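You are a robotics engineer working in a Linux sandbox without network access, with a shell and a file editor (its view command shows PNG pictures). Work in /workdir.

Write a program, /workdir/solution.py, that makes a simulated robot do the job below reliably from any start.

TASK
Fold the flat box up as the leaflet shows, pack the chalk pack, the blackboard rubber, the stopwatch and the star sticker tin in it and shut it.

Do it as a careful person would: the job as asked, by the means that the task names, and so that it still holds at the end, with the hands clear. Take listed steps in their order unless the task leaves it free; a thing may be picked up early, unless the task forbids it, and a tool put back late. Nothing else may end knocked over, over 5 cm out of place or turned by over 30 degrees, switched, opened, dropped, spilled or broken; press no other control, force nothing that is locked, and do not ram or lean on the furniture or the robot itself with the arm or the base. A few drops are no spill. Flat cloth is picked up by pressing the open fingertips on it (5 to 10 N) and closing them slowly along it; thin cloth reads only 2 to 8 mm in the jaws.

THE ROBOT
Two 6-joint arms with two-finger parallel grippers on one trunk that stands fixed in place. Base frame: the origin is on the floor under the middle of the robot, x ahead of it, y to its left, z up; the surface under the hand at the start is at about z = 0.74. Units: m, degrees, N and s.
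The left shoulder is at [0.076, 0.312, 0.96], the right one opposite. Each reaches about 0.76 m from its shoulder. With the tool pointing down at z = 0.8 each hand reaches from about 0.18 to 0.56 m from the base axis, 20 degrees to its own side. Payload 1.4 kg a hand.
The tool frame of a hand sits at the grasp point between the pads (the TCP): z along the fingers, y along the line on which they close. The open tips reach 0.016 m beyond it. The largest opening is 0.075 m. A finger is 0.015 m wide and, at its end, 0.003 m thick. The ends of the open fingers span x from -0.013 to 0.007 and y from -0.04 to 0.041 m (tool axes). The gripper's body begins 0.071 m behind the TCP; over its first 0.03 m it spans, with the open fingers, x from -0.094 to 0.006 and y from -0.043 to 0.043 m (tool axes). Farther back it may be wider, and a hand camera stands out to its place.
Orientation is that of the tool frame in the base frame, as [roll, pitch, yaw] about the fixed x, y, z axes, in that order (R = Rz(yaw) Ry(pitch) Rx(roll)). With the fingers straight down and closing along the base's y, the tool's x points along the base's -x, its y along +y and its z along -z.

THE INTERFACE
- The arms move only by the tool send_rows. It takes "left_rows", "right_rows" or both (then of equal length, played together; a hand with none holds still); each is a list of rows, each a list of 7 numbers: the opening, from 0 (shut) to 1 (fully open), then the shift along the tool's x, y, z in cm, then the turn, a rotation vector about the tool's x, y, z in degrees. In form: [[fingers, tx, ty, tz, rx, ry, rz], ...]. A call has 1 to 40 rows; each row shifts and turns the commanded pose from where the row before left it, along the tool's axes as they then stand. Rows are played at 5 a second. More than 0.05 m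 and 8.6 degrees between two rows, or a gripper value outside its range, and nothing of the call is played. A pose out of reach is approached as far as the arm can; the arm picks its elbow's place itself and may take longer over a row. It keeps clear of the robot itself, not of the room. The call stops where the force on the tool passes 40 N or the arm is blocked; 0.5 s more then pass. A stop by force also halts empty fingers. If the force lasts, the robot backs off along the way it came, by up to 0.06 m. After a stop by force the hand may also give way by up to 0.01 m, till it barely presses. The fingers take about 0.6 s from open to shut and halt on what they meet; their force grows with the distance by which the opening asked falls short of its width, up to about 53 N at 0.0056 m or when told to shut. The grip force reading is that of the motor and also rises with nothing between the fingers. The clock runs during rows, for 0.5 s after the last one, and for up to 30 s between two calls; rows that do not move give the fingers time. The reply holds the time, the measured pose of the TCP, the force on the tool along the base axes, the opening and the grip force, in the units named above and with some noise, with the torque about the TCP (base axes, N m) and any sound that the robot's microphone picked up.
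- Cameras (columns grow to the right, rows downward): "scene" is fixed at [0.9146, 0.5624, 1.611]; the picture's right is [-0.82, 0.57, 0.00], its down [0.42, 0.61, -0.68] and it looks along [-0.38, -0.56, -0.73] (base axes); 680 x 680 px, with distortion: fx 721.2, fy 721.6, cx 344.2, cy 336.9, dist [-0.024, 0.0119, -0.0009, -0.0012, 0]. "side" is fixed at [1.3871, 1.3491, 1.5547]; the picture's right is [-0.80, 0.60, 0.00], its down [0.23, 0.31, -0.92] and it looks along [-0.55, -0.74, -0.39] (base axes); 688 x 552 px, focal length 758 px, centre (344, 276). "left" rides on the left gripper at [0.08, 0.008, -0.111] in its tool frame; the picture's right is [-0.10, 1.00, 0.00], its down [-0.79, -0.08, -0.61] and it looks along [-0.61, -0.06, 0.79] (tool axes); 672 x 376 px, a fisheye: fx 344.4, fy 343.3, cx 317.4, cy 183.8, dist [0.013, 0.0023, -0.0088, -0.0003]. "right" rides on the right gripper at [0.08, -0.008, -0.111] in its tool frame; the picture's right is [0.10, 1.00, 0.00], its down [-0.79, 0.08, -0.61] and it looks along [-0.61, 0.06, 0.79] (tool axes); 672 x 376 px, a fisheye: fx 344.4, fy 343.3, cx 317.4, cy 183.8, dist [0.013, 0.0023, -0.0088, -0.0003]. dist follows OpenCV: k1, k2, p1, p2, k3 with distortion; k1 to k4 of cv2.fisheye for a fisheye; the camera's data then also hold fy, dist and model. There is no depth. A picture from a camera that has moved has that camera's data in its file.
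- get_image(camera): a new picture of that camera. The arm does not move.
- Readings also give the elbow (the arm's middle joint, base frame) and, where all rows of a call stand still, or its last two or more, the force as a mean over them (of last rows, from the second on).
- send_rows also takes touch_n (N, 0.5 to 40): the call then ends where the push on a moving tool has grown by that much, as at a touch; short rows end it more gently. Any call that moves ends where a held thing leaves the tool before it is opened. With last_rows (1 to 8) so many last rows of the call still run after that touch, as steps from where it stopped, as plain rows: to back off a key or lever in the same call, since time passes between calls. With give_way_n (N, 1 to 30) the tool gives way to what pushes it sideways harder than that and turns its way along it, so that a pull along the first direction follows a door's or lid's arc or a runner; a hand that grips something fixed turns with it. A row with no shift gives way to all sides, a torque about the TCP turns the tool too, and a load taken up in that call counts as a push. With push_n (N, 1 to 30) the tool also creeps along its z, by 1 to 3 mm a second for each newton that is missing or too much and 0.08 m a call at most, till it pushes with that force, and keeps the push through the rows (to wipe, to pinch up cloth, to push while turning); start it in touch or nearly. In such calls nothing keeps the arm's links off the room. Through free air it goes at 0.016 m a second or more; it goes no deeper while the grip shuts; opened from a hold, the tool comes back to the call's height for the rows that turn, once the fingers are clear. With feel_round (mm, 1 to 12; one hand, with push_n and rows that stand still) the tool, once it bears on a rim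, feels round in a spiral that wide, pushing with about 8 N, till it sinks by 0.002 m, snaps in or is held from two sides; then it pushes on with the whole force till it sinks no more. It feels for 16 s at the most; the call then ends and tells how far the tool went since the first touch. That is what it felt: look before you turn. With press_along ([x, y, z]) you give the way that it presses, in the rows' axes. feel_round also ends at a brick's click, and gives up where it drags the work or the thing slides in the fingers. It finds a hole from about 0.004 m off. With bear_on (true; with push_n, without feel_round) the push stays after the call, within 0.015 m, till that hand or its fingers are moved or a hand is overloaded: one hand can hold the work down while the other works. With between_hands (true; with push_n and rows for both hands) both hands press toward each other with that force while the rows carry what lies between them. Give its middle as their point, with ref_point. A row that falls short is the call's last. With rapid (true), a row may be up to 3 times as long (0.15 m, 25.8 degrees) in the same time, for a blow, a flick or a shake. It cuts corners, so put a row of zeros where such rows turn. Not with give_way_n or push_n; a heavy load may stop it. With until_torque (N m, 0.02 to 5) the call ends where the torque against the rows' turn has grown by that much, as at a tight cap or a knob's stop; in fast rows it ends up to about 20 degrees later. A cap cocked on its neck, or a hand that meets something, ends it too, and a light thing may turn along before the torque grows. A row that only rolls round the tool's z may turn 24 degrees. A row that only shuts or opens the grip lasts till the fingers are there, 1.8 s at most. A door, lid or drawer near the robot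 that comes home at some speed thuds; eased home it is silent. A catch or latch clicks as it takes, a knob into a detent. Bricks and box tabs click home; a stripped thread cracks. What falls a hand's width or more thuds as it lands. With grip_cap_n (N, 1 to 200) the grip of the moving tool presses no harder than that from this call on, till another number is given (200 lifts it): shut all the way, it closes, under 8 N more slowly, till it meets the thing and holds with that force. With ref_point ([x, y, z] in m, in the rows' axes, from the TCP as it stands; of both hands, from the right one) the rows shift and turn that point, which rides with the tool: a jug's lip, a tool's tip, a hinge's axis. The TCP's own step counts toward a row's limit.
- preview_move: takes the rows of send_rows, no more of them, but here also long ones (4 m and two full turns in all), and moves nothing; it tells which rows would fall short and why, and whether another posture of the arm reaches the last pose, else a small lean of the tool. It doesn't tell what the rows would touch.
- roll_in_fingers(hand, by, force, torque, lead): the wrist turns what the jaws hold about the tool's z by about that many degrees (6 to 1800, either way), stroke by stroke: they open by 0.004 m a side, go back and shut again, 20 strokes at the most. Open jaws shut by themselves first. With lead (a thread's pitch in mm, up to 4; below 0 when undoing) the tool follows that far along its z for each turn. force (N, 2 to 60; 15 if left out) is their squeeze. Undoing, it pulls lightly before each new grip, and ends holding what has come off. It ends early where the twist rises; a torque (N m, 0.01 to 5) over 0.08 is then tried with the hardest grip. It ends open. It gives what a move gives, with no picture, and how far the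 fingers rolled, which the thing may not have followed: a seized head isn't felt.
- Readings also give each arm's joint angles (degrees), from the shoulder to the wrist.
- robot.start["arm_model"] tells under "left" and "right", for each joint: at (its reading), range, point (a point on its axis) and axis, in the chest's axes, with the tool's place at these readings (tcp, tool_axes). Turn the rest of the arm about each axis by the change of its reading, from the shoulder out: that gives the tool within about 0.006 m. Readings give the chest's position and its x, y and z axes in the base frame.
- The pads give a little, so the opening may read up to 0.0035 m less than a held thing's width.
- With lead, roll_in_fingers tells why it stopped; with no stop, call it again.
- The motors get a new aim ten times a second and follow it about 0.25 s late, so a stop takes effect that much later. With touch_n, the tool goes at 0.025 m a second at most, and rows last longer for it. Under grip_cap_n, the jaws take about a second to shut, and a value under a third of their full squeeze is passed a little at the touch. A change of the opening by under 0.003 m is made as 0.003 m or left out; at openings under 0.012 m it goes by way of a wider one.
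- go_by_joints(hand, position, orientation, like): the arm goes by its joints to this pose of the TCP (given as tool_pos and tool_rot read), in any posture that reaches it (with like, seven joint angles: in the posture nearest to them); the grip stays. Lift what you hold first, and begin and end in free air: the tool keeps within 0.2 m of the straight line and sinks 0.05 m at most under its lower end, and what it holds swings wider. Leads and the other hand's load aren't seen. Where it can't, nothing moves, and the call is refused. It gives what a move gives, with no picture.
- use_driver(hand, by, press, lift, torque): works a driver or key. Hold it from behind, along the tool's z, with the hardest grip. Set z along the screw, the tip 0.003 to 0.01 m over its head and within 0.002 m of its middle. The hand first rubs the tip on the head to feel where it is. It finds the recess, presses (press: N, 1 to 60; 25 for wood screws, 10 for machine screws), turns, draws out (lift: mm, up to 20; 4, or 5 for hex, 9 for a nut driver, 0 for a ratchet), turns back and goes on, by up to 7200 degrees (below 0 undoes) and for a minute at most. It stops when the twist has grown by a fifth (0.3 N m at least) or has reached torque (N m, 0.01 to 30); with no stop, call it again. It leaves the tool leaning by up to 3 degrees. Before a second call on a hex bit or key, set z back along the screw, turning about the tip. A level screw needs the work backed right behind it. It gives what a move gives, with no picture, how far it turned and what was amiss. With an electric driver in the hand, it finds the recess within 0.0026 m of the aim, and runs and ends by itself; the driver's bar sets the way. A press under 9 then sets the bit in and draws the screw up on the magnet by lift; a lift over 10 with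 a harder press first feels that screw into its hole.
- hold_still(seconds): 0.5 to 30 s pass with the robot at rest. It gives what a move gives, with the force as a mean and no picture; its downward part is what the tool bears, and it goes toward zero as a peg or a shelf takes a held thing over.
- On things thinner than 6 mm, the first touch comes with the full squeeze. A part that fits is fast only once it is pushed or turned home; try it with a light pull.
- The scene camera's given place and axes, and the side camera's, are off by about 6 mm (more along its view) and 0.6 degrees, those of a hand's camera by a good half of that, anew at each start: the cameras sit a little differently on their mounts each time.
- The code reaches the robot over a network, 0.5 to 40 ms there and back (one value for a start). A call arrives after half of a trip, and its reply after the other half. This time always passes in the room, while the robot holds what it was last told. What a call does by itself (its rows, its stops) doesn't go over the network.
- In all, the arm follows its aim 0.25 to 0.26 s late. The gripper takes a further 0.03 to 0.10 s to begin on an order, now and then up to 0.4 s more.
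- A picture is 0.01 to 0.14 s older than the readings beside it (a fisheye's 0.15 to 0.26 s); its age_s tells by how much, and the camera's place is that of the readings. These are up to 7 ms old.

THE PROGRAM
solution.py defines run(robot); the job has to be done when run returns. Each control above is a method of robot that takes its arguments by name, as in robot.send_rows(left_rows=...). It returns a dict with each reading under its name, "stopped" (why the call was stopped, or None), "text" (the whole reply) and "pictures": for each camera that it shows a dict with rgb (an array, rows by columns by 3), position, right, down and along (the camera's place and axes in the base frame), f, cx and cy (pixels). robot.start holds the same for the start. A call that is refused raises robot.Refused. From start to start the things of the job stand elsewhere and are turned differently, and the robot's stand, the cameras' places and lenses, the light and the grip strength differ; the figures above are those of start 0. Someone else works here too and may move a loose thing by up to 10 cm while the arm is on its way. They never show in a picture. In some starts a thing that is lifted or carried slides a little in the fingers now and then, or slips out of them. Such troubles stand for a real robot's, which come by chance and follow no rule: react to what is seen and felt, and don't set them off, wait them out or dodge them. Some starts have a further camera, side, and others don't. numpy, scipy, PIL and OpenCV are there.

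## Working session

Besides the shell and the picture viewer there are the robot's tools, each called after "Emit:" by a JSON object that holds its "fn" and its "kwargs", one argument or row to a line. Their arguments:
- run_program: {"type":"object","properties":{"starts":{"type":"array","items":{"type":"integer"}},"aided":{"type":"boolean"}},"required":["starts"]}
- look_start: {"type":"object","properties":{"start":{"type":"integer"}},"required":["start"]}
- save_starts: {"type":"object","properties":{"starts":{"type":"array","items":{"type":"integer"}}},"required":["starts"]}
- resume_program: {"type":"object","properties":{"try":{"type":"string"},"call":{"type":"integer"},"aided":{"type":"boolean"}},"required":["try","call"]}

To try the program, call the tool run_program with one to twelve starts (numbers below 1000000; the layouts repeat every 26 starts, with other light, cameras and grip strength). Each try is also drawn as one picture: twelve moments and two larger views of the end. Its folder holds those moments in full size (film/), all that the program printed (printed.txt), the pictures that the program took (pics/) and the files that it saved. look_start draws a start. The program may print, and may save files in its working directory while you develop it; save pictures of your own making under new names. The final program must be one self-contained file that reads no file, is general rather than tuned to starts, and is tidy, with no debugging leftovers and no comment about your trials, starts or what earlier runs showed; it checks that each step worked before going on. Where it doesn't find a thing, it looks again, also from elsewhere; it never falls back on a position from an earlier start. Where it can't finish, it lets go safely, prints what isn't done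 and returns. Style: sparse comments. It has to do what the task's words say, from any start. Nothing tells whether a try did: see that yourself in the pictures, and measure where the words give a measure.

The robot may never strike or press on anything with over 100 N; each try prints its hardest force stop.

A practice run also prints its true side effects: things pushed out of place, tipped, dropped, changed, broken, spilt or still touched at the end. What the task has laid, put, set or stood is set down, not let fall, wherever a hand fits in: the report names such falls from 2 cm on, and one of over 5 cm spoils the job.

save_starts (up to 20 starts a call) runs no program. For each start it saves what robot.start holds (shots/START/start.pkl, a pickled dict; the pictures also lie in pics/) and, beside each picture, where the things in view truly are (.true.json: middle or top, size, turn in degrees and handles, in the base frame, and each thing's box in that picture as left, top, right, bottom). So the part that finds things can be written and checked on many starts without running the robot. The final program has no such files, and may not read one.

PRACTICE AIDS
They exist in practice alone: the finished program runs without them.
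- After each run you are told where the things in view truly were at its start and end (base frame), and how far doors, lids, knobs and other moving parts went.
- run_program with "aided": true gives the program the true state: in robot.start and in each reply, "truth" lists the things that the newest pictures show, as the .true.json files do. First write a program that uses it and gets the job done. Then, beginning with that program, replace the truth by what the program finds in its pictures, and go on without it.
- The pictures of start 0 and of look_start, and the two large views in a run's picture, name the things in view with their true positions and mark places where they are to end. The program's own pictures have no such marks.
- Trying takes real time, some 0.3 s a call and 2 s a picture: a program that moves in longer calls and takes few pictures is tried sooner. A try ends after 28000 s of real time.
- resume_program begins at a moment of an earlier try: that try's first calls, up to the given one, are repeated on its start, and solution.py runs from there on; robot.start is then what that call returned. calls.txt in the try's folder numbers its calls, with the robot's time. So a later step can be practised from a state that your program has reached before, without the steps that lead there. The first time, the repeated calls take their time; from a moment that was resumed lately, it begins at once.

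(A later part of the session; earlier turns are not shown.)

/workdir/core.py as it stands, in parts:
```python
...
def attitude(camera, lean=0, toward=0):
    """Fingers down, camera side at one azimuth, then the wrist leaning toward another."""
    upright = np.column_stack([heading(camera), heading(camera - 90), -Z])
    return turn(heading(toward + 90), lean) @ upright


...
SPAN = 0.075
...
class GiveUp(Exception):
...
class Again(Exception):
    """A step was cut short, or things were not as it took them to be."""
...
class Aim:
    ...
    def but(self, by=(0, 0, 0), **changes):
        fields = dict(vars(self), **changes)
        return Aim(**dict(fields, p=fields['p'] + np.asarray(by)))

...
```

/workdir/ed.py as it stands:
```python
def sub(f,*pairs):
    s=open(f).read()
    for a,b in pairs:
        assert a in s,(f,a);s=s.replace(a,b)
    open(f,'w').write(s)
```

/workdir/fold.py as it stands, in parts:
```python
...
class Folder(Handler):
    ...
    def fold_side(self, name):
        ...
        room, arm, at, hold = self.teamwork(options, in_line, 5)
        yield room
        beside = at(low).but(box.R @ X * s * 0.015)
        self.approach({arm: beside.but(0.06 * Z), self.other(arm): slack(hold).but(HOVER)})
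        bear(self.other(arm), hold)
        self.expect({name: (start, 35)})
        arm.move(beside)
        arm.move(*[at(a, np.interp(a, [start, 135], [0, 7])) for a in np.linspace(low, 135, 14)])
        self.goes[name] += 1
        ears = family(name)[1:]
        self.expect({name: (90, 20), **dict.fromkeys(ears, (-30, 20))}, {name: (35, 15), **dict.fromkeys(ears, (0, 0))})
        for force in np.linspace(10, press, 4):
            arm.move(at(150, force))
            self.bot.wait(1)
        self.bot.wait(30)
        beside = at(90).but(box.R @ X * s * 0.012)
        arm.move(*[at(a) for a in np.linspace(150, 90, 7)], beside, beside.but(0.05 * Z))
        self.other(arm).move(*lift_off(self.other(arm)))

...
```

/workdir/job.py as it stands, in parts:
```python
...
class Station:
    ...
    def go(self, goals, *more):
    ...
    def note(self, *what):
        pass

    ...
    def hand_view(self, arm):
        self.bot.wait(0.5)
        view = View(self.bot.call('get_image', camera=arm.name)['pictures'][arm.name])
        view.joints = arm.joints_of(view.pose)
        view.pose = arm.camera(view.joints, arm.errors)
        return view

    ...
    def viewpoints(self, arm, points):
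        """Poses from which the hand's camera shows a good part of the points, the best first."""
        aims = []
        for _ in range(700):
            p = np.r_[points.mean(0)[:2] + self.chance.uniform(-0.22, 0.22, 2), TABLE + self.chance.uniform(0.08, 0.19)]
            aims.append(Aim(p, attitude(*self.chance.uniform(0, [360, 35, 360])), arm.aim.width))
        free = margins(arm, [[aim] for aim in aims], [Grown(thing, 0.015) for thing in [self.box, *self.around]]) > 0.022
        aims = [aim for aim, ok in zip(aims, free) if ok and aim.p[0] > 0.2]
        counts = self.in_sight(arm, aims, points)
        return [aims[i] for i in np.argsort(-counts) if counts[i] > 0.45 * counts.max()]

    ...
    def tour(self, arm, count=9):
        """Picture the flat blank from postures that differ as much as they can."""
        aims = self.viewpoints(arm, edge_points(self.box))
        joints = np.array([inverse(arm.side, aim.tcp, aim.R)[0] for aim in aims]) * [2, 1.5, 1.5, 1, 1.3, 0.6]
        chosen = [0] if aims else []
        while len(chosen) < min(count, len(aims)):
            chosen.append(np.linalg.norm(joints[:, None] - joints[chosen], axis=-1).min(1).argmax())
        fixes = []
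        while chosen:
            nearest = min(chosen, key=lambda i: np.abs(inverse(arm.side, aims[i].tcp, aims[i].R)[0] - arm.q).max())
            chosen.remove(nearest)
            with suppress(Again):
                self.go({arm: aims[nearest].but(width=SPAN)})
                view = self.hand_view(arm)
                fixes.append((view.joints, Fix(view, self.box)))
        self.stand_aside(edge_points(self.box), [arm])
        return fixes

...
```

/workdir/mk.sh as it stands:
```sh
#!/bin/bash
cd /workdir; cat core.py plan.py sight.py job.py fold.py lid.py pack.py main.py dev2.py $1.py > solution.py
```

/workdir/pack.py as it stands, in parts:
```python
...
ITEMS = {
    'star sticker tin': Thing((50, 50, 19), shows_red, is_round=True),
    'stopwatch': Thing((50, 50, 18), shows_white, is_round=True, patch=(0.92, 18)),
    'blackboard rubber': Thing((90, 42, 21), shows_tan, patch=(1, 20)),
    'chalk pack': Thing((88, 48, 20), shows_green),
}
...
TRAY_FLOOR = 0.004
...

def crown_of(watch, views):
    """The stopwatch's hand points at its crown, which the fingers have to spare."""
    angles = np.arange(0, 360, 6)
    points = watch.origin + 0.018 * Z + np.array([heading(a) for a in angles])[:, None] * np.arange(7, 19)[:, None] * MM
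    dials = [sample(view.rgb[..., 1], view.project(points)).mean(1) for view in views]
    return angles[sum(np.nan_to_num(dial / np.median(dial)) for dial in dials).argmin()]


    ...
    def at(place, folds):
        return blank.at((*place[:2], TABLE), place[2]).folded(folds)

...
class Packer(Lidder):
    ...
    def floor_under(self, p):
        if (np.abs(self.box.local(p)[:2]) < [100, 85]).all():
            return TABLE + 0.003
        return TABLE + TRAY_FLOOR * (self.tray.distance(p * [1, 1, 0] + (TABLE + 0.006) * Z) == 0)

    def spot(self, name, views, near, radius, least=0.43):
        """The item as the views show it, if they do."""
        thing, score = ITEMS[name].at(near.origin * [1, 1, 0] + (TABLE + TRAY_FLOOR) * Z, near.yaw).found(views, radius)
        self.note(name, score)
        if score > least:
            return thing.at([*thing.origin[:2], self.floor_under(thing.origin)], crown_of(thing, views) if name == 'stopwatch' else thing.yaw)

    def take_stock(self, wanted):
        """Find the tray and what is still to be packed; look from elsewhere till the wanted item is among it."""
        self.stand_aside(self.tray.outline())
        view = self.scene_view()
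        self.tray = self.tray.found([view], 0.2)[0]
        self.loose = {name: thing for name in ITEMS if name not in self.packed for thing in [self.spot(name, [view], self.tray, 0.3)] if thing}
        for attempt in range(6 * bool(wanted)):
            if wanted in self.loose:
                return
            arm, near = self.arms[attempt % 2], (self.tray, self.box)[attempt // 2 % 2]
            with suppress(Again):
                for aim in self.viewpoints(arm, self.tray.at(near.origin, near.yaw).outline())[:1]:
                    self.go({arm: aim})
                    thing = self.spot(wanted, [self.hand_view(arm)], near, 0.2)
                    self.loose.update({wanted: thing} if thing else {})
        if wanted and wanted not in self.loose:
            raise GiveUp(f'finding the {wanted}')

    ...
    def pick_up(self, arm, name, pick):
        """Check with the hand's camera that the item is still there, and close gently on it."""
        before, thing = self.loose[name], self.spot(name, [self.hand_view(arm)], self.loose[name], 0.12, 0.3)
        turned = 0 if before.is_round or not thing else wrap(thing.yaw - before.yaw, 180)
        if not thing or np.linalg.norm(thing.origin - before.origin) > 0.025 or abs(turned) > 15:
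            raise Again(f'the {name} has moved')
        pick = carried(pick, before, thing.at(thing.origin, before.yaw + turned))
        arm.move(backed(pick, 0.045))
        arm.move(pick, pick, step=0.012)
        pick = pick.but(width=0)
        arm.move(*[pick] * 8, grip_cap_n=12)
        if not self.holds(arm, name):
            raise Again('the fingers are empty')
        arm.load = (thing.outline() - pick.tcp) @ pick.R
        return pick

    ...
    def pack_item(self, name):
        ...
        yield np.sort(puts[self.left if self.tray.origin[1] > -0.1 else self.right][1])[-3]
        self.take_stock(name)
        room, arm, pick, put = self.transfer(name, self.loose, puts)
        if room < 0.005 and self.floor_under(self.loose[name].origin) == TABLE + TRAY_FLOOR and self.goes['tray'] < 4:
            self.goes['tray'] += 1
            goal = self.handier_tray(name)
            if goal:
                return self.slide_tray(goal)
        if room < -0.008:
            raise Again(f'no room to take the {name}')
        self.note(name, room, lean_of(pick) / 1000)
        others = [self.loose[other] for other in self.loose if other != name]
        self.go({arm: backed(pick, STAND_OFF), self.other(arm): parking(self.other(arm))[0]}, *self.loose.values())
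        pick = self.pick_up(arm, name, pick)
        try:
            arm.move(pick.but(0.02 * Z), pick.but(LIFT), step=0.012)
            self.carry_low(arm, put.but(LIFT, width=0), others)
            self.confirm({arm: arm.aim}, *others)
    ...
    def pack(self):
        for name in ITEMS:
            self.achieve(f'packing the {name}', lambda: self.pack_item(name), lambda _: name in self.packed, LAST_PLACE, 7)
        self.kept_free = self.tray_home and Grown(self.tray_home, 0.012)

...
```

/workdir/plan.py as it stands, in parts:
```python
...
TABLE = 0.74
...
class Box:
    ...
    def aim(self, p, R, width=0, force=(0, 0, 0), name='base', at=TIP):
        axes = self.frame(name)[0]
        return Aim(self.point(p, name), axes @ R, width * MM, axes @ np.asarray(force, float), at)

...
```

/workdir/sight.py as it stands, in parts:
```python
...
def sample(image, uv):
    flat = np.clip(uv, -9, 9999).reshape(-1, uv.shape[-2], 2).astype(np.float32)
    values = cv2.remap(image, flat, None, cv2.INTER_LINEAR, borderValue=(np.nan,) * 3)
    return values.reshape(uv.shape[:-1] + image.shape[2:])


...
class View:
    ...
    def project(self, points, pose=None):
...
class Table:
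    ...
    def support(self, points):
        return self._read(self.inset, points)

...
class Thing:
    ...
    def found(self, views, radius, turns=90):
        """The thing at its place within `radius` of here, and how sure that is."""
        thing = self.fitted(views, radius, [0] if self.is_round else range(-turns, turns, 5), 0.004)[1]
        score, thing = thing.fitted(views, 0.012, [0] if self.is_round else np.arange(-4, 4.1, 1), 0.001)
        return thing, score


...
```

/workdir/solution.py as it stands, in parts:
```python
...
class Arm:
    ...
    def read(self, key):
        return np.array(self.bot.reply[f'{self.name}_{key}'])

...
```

```bash
cd /workdir && export OMP_NUM_THREADS=1 OPENBLAS_NUM_THREADS=1 && python - <<'E'
from ed import sub
sub('job.py',("attitude(*self.chance.uniform(0, [360, 35, 360])), arm.aim.width))","attitude(*self.chance.uniform(0, [360, 35, 360])), 0 if len(arm.load) else SPAN))"),
("self.go({arm: aims[nearest].but(width=SPAN)})","self.go({arm: aims[nearest]})"))
sub('pack.py',("patch=(1, 20)","patch=(1, 15)"),
("""    def spot(self, name, views, near, radius, least=0.43):
        \"\"\"The item as the views show it, if they do.\"\"\"
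        thing, score = ITEMS[name].at(near.origin * [1, 1, 0] + (TABLE + TRAY_FLOOR) * Z, near.yaw).found(views, radius)
        self.note(name, score)
        if score > least:
            return thing.at([*thing.origin[:2], self.floor_under(thing.origin)], crown_of(thing, views) if name == 'stopwatch' else thing.yaw)
""","""    def spot(self, name, view, near, *radii):
        \"\"\"The item as the view shows it, if it does; the nearer to where it is expected, the less is asked.\"\"\"
        guess = ITEMS[name].at([*near.origin[:2], TABLE + TRAY_FLOOR], near.yaw)
        for radius in radii:
            thing, score = guess.found([view], radius)
            self.note(name, score)
            if score > min(0.38 + 0.7 * radius, 0.52) and self.table.support(thing.origin) > 0:
                yaw = crown_of(thing, view) if name == 'stopwatch' else thing.yaw
                return thing.at([*thing.origin[:2], self.floor_under(thing.origin)], yaw)
        return None
"""),
("""def crown_of(watch, views):""","""def crown_of(watch, view):"""),
("""    dials = [sample(view.rgb[..., 1], view.project(points)).mean(1) for view in views]
    return angles[sum(np.nan_to_num(dial / np.median(dial)) for dial in dials).argmin()]
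""","""    return angles[np.nan_to_num(sample(view.rgb[..., 1], view.project(points)).mean(1), nan=255).argmin()]
"""),
("""        self.loose = {name: thing for name in ITEMS if name not in self.packed for thing in [self.spot(name, [view], self.tray, 0.3)] if thing}
""","""        spotted = {name: self.spot(name, view, self.tray, 0.11, 0.3) for name in ITEMS if name not in self.packed}
        self.loose = {name: thing for name, thing in spotted.items() if thing and (name != wanted or self.goes[name] % 4 < 3)}
"""),
("self.spot(wanted, [self.hand_view(arm)], near, 0.2)","self.spot(wanted, self.hand_view(arm), near, 0.11, 0.22)"),
("""            raise GiveUp(f'finding the {wanted}')""","""            self.goes[wanted] = 0
            raise Again(f'the {wanted} is not to be seen')"""),
("self.spot(name, [self.hand_view(arm)], self.loose[name], 0.12, 0.3)","self.spot(name, self.hand_view(arm), self.loose[name], 0.03)"),
("""        if room < -0.008:
            raise Again(f'no room to take the {name}')""","""        self.goes[name] += 1
        if room < -0.008:
            raise Again(f'no room to take the {name}')"""),
("LAST_PLACE, 7)","LAST_PLACE, 10)"))
E
cat mock2.py | head -80; cat t2.py; cat dev2.py x4.py
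```

```text
"""kinematic dry run over layouts: mock2.py 'method names' starts..."""
import sys,os,time,pickle,traceback
from tl import load,truth
from multiprocessing import Pool
src=''.join(open(f'/workdir/{f}.py').read() for f in('core','plan','sight','job','fold','lid','pack') if os.path.exists(f'/workdir/{f}.py'));exec(src)
I=lambda v:'('+','.join('%d'%round(x) for x in v)+')'

def rpy(a): return Rotation.from_euler('xyz',a,degrees=True).as_matrix()
class Mock:
    class Refused(Exception): pass
    least=.0025
    def __init__(s,n):
        s.start=load(n);s.st={h:[np.array(s.start[h+'_tool_pos']),rpy(s.start[h+'_tool_rot']),1] for h in('left','right')};s.t=0;s.n=0
    def reply(s):
        r=dict(s.start);s.n+=1
        for h,(p,R,g) in s.st.items():
            r[h+'_tool_pos']=p.tolist();r[h+'_tool_rot']=Rotation.from_matrix(R).as_euler('xyz',degrees=True).tolist();r[h+'_grip_width']=max(g*.075,s.least)
        return r
    def play(s,kw,real):
        for h in s.st:
            p,R,g=s.st[h]
            for i,row in enumerate(kw.get(h+'_rows',[])):
                row=np.array(row);assert np.linalg.norm(row[1:4])<=5 and np.linalg.norm(row[4:])<=8.6,row
                p=p+R@row[1:4]/100;R=R@spin(np.radians(row[4:]));g=row[0]
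                q,m=inverse(1 if h=='left' else -1,p,R)
                if not real and (m<-19 or np.minimum(q-LOW,HIGH-q).min()<-.035): return f'{h} hand would fall short: row {i+1} {np.degrees(q).round()}'
            if real: s.st[h]=[p,R,g]
        return ''
    def send_rows(s,**kw): s.play(kw,True);return s.reply()
    def hold_still(s,seconds): return s.reply()
    def preview_move(s,**kw): s.n+=1;return dict(text=s.play(kw,False),stopped=None)
def layout(n):
    f=f'/workdir/v/lay{n}.pkl'
    if not os.path.exists(f):
        v=View(load(n)['pictures']['scene']);fb=truth(n)['flat box'];box=Box([*fb['centre'][:2],.74],fb['yaw']);b=search(v,box,.05,range(-4,5))[1]
        Q=turn(Z,box.yaw-b.yaw);v.pose=box.origin+Q@(v.pose[0]-b.origin),Q@v.pose[1];resect(v,box,SCENE_DOUBT,(8,5,3));vs=[v]
        P=load(n)['pictures'];vs+=[View(P['side'])] if n in(4,6,8,11,13,22,25) else []
        tr=TRAY.at((.5,.1,.74),0).found(vs,.55)[0];tb=Table(vs,box,tr)
        pickle.dump((box.origin,box.yaw,tr.origin,tr.yaw,vars(tb)),open(f,'wb'))
    o,y,tf,ty,tv=pickle.load(open(f,'rb'));tb=Table.__new__(Table);vars(tb).update(tv);return Box(o,y),TRAY.at(tf,ty),tb
def make(n):
    Base=globals().get('Packer') or globals().get('Lidder') or Folder
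    class J(Base):
        out='';evals=0
        def look(s,doubts=(),**k):
            pass
        def glance(s): return []
        def confirm(s,*a): pass
        def carry_low(s,*a):
            go=s.go;s.go=lambda *b:(setattr(s,'out',s.out+'HIGH'),go(*b));Base.carry_low(s,*a);del s.go
        def take_stock(s,w):
            s.stand_aside(s.tray.outline());s.loose={k:riding(t,s.tray0,s.tray) for k,t in s.items.items() if k not in s.packed}
        def spot(s,name,*a): return s.loose[name]
        def scene_view(s): pass
        def hand_view(s,a): pass
        def holds(s,*a): return True
        def set_down(s,*a): Base.set_down(s,*a);return 50
        def note(s,*w):
            if w[0] in('tray','guide') or w[0] in ITEMS: s.out+=' '+w[0][0]+I(1000*np.array(w[1:]))
            if len(w)==1 and 'nearly' not in str(w[0]): s.out+=f' !{str(w[0])[:50]}'
        def room_at(s,*a): s.evals+=1;return Base.room_at(s,*a)
        def carry(s,g): s.out+='c';Base.carry(s,g)
        def drag(s,g): s.out+='d';Base.drag(s,g)
        def achieve(s,what,step,*a,**k):
            def step2():
                for r in step(): s.last=r;yield r
            s.bot.robot.least=.008 if 'lock' in what else .0025;s.out+=' |'+''.join(x[0] for x in what.split()[-3:] if x not in('the','in','up'));s.last=-9;o=s.box
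            try: Base.achieve(s,what,step2,*a,**k)
            finally: s.out+=(f' {1000*s.last:.0f}' if s.last>-9 else '')+(I([*s.box.origin[:2]*1000,s.box.yaw]) if np.linalg.norm(o.origin-s.box.origin)>.001 else '')
    j=J(Mock(n));j.box,j.tray,j.table=layout(n);j.right.wall=-.49 if n==18 else -.75;j.go({a:parking(a)[1] for a in j.arms});Thing.found=lambda s,*a:(s,1);T={}
    for c in('side','left','right','scene'):
        with suppress(Exception): T.update(truth(n,c))
    j.tray0=j.tray;j.items={k:t.at([*T[k]['centre'][:2],.744],T[k]['yaw']+90*(k=='stopwatch')) for k,t in ITEMS.items()};return j
WALLS={**dict.fromkeys(FRONT+('left side','right side','left back ear','right back ear'),90)}
def walled(j): j.box=Box([.383,-.155,.74],-132).folded(WALLS)
def lidded(j): j.box=Box([.35,-.1,.74],-84).folded({**WALLS,'back':41,'lid':18,'left wing':72,'right wing':76,'tuck':103})
def rich(x):
    if isinstance(x,tuple) and x and isinstance(x[0],str):
        return Box(*x[1:]) if x[0]=='Box' else Aim(**x[1]) if x[0]=='Aim' else {'tray':TRAY,**ITEMS}[x[1]].at(*x[2:]) if x[0]=='Thing' else x
    if isinstance(x,dict): return {k:rich(v) for k,v in x.items()}
o=j.tray;j.shift_tray(j.tray_aside);j.walls();j.lid_flaps();j.pack();j.close();j.withdraw();j.out+=f' home {j.tray_home is None} '+I([*(j.tray.origin-o.origin)[:2]*1000,j.tray.yaw-o.yaw])

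import pickle,os,sys,time,traceback
SHORT={'left side':'Ls','right side':'Rs','left front ear':'LF','right front ear':'RF','left back ear':'LB','right back ear':'RB','front':'F','inner':'I','back':'B','lid':'lid','tuck':'tk','left wing':'Lw','right wing':'Rw'}
LONG={'front':'front wall','top':'wall top','inner':'inner wall','back':'back wall','tuck':'lid flap','left wing':'left lid wing','right wing':'right lid wing'}
I=lambda v:'('+','.join('%d'%round(x) for x in v)+')'
class Proxy:
    def __init__(s,robot): s.robot,s.start,s.Refused,s.n,s.truth,s.fresh,s.t=robot,robot.start,robot.Refused,0,{},set(),0;s.take(robot.start)
    def take(s,r):
        s.t=r.get('time_s',s.t)
        if r.get('truth'): s.fresh={x['name'] for x in r['truth']};s.truth.update({x['name']:x for x in r['truth']})
    def __getattr__(s,k):
        def f(**kw):
            s.n+=1;t0=time.time();r=getattr(s.robot,k)(**kw);TIMES[k]+=time.time()-t0;s.take(r)
            for c,p in r.get('pictures',{}).items(): p['n']=s.n
            if k in('send_rows','hold_still') and JOB[0] and JOB[0].table and kw.get('seconds',9)>2: say('  .',arms=[a for a in JOB[0].arms if a.name+'_rows' in kw or a.busy],reply=r)
            return r
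        return f
TIMES=Counter();T0=time.time();JOB=[None];VERBOSE=False;LOG=[];STATES={};SEEN=set()
def true_box(P):
    t=P.truth;fb=t['flat box'];yaw=fb['yaw']
    if {'flat box back wall','flat box front wall'}<=P.fresh:
        d=np.array(t['flat box back wall']['pivot'])-t['flat box front wall']['pivot'];yaw=np.degrees(np.arctan2(d[1],d[0]))-90
    a={k:t['flat box '+LONG.get(k,k)]['now'] for k in NAMES if 'flat box '+LONG.get(k,k) in t};a['inner']=a['top']=(a.get('inner',0)+a.get('top',0))/2
    return Box([*fb['centre'][:2],.74],yaw).folded(a)
def say(tag,arms=(),reply=None,show=None):
    job=JOB[0];P=job.bot.robot;b=job.box;out=f'{tag} #{P.n} t{P.t:.0f}'
    if 'flat box' in P.truth:
        T=true_box(P);out+=f" d{I(b.local(T.origin)[:2])}{wrap(T.yaw-b.yaw):+.0f}"+(f" tilt{P.truth['flat box']['tilt']}" if P.truth['flat box']['tilt']>1 else '')
        for k in SHORT:
            fresh='flat box '+LONG.get(k,k) in P.fresh
            if reply is not None:
                if fresh and abs(T.angles[k]-b.angles[k])>3: out+=f' {SHORT[k]}={T.angles[k]:.0f}'
            elif k in(show or()) or fresh and abs(T.angles[k]-b.angles[k])>3.5: out+=f" {SHORT[k]}={b.angles[k]:.0f}/{T.angles[k]:.0f}{'' if fresh else '?'}"
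    else: out+=' '+I([*b.origin[:2]*1000,b.yaw])+''.join(f' {SHORT[k]}={b.angles[k]:.0f}' for k in show or())
    if reply is not None:
        old=job.bot.reply;job.bot.reply=reply
        if ' I=' in out or ' F=' in out: out+=' T%.0f'%P.truth.get('flat box wall top',{}).get('now',-1)
        for h in arms: out+=f" |{h.name[0]} {I(b.local(h.tip(h.aim.at)))} F{I(b.R.T@h.read('ft_force'))} w{1000*h.width:.0f}"
        job.bot.reply=old
        out+=''.join(' '+l[:60] for l in reply['text'].split('\n') if 'click' in l or 'thud' in l or 'stopped' in l)
    if reply is not None: out=re.sub(r' (LF|RF|Ls|Rs)=(8[7-9]|9[0-5])| t\d+','',out).replace('stopped in row','STOP')
    if reply is None or VERBOSE: print(out)
    else: MOVES.append(out)
MOVES=[];_print=print;QUIET=False;SUM=[]
def print(*a,**k):
    line=' '.join(map(str,a));MOVES.append(line)
    if not QUIET or re.match('Stuck|The box|Not done|real|.*Error',line,re.S): _print(line)
def snapshot(job):
    d={k:v for k,v in vars(job).items() if k not in('bot','arms','left','right','lenses','scene','table')}
    d['tray']=job.tray and(job.tray.origin,job.tray.yaw)
    return pickle.dumps(plain(dict(job=d,arms=[{k:v for k,v in vars(a).items() if k!='bot'} for a in job.arms],n=job.bot.robot.n)))
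def plain(x):
    if isinstance(x,Box): return ('Box',x.origin,x.yaw,x.angles)
    if isinstance(x,Aim): return ('Aim',vars(x))
    if isinstance(x,Grown): return None
    if isinstance(x,Thing): return ('Thing',[k for k,v in THINGS().items() if v.colour is x.colour][0],x.origin,x.yaw)
    if isinstance(x,dict): return {k:plain(v) for k,v in x.items()}
    if isinstance(x,list): return [plain(v) for v in x]
    return x
THINGS=lambda:{'tray':TRAY,**globals().get('ITEMS',{})}
def rich(x):
    if isinstance(x,tuple) and x and isinstance(x[0],str):
        return Box(*x[1:]) if x[0]=='Box' else Aim(**x[1]) if x[0]=='Aim' else THINGS()[x[1]].at(*x[2:]) if x[0]=='Thing' else x
    if isinstance(x,dict): return {k:rich(v) for k,v in x.items()}
    if isinstance(x,list): return [rich(v) for v in x]
    return x
LASTROWS=[0]
def instrument(cls):
    hb=View.hidden_by;View.hidden_by=lambda v,*b:(setattr(v,'balls',b),hb(v,*b))[1]
    rows=Bot.rows
    def rows2(s,p): LASTROWS[0]=rows(s,p);return LASTROWS[0]
    Bot.rows=rows2
    look,survey,achieve,trk=cls.look,cls.survey,cls.achieve,track
    def track2(views,box,doubts):
        r=trk(views,box,doubts);track2.last=f'v{len(views)} s{r[2]:.2f}'
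        P=JOB[0].bot.robot
        LOG.append(dict(n=P.n,views=[(v.lens,v.pose) for v in views],balls=[getattr(v,'balls',None) for v in views],prior=plain(box),doubts=dict(doubts),truth='flat box' in P.truth and plain(true_box(P)),fresh=set(P.fresh)));return r
    globals()['track']=track2
    def look2(s,*a,**k):
        d=s.outcomes[0];r=look(s,*a,**k);say('  look '+track2.last+' '+I([*s.box.origin[:2]*1000,wrap(s.box.yaw)]),show=d);STATES[s.bot.robot.n]=snapshot(s);return r
    def survey2(s):
        survey(s);say('survey '+I([*s.box.origin[:2]*1000,s.box.yaw]));STATES[s.bot.robot.n]=snapshot(s)
    def achieve2(s,what,*a,**k):
        if not a[1](s.box.angles): print(what,'at',I([*s.box.origin[:2]*1000,s.box.yaw]))
        SUM.append(' '+''.join(x[0] for x in what.split()[-3:] if x not in('the','in','up'))+':')
        try: return achieve(s,what,*a,**k)
        finally: SUM.append('!'*(s.goes['setback']-1))
    for nm in('carry','drag','slide_tray'): setattr(cls,nm,(lambda f,c:lambda s,g:(SUM.append(c),f(s,g))[1])(getattr(cls,nm),nm[0]))
    cls.look,cls.survey,cls.achieve=look2,survey2,achieve2
    def note(s,*w):
        if isinstance(w[0],Short):
            k=min(int(n) for n in re.findall(r'fall short\D*(\d+)',str(w[0])))-1;row=LASTROWS[0][min(k,len(LASTROWS[0])-1)]
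            w=(re.sub(r'would fall short|the arm would|; short.*','',str(w[0])),[(I(np.degrees(v[1]['q'])),round(1000*Sweep(a,[v[1]['aim']]).room[0]),round(1000*Sweep(a,[v[1]['aim']]).gap_to(Sweep(s.other(a),[s.other(a).aim]))[0])) for a,v in row.items()],[I(np.degrees(a.q)) for a in s.arms])
        if 0: w=(re.sub(r'row \d+.*?\(|; no clear.*|; another.*','',str(w[0])),'gap',float(Sweep(s.left,[s.left.aim]).gap_to(Sweep(s.right,[s.right.aim]))[0]),'room',[round(1000*Sweep(a,[a.aim]).room[0]) for a in s.arms],[I(np.degrees(a.q)) for a in s.arms])
        if w[0] in globals().get('ITEMS',()) and len(w)==2: return MOVES.append('    %s %.2f'%w)
        if w[0] in('left','right'): return MOVES.append('    '+' '.join(str(round(1000*x) if isinstance(x,(float,np.floating)) else x) for x in w))
        note0(s,*w)
    cls.note=note
    note0=lambda s,*w:print('   ',*[round(1000*x) if isinstance(x,(float,np.floating)) else str(x)[:200] for x in w])
def begin(robot,cls,run=None,call=None):
    instrument(cls);P=Proxy(robot)
    if run:
        import glob;d=pickle.load(open(glob.glob(f'/workdir/runs/{run}*/state.pkl')[0],'rb'));st=rich(pickle.loads(d['states'][call]));STATES.update({k:v for k,v in d['states'].items() if k<=call})
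        P.n=call;first=robot.start if 'left_tool_pos' in robot.start else P.hold_still(seconds=.5)
        P.start=dict(first,pictures=d['pictures']);job=cls(P);vars(job).update(st['job']);job.outcomes=[{}];job.tray=TRAY.at(*st['job']['tray']);job.scene.pose=d['scene']
        job.table=Table.__new__(Table);vars(job.table).update(d['table'])
        for a,v in zip(job.arms,st['arms']): vars(a).update(v)
    else: job=cls(P)
    JOB[0]=job;return job
def finish(job,pics=True):
    print('real s',round(time.time()-T0),'cpu',round(time.process_time()),re.sub(r' \w+:(?= |$)','',''.join(SUM)))
    open('moves.txt','w').write('\n'.join(MOVES))
    pickle.dump(dict(states=STATES,pictures=job.bot.robot.start['pictures'],scene=job.scene.pose,table=job.table and vars(job.table)),open('state.pkl','wb'))
    if pics:
        for e in LOG: e['views']=[({k:v for k,v in l.items() if k!='rgb'},cv2.imencode('.png',l['rgb'])[1],p) for l,p in e['views']]
        pickle.dump(LOG,open('log.pkl','wb'))
def err():
    e=sys.exc_info()[1]
    return repr(e) if isinstance(e,GiveUp) else '\n'.join(l for l in traceback.format_exc().split('\n') if '^^' not in l and '~~' not in l)[-500:]
def run(robot):
    global QUIET
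    job=begin(robot,Packer);QUIET=True
    try: do_job(job)
    except Exception: print(err())
    finally: finish(job)
```

```bash
cd /workdir && export OMP_NUM_THREADS=1 OPENBLAS_NUM_THREADS=1 && sed -i 's/self.table.support(thing.origin) > 0:/self.table.support(thing.origin) > -0.03:/' pack.py && time python mock2.py "$(cat t2.py)" 18 22 2>&1 | cut -c1-900
```

```text
18: |lbddd 19(388,-138,-128) |rs 14 |ls 17 |rfec 20(385,-100,-148) |lfe 19 |rbe 20 |lbe 20 |fw 16 |fwc 12(387,-111,-140) |bwc 10(348,-70,-124) |rwc !no room for the armsc 20(360,-25,-134) |tc 18(385,-50,-157) |ctc 20(365,-100,-154) |lwc 19(362,-88,-82) |sstc s(16,28) 12(355,-95,-113) |ps s(13,19) 13 |br b(14,10) 11 |cp c(10,0) 11 |sl 20 home True (0,0,0) [917c 209e 65s]
22: t(28,17,65,34) |lbddd 18(378,-155,-116) |rs 20 |ls 18 |rfec 20(385,-120,-151) |lfe 13 |rbe 20 |lbe 20 |fw 16 |fwc 10(387,-131,-143) |bwc 17(388,-120,-124) |rw 20 |tc 18(365,-100,-154) |ct 20 |lwc 19(362,-88,-82) |sstc s(16,28) 12(355,-95,-113) |ps s(13,0) 13 |br b(14,10) 11 |cp c(10,0) 11 |slc 20(355,-115,-113) t(36,-17,-65,-34) home True (0,0,0) [943c 43e 48s]
real	1m6.200s
user	1m48.702s
sys	0m1.101s
```

```bash
cd /workdir && ./mk.sh x4 && python -c "import ast;ast.parse(open('solution.py').read())"
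```

```text
(no output)
```

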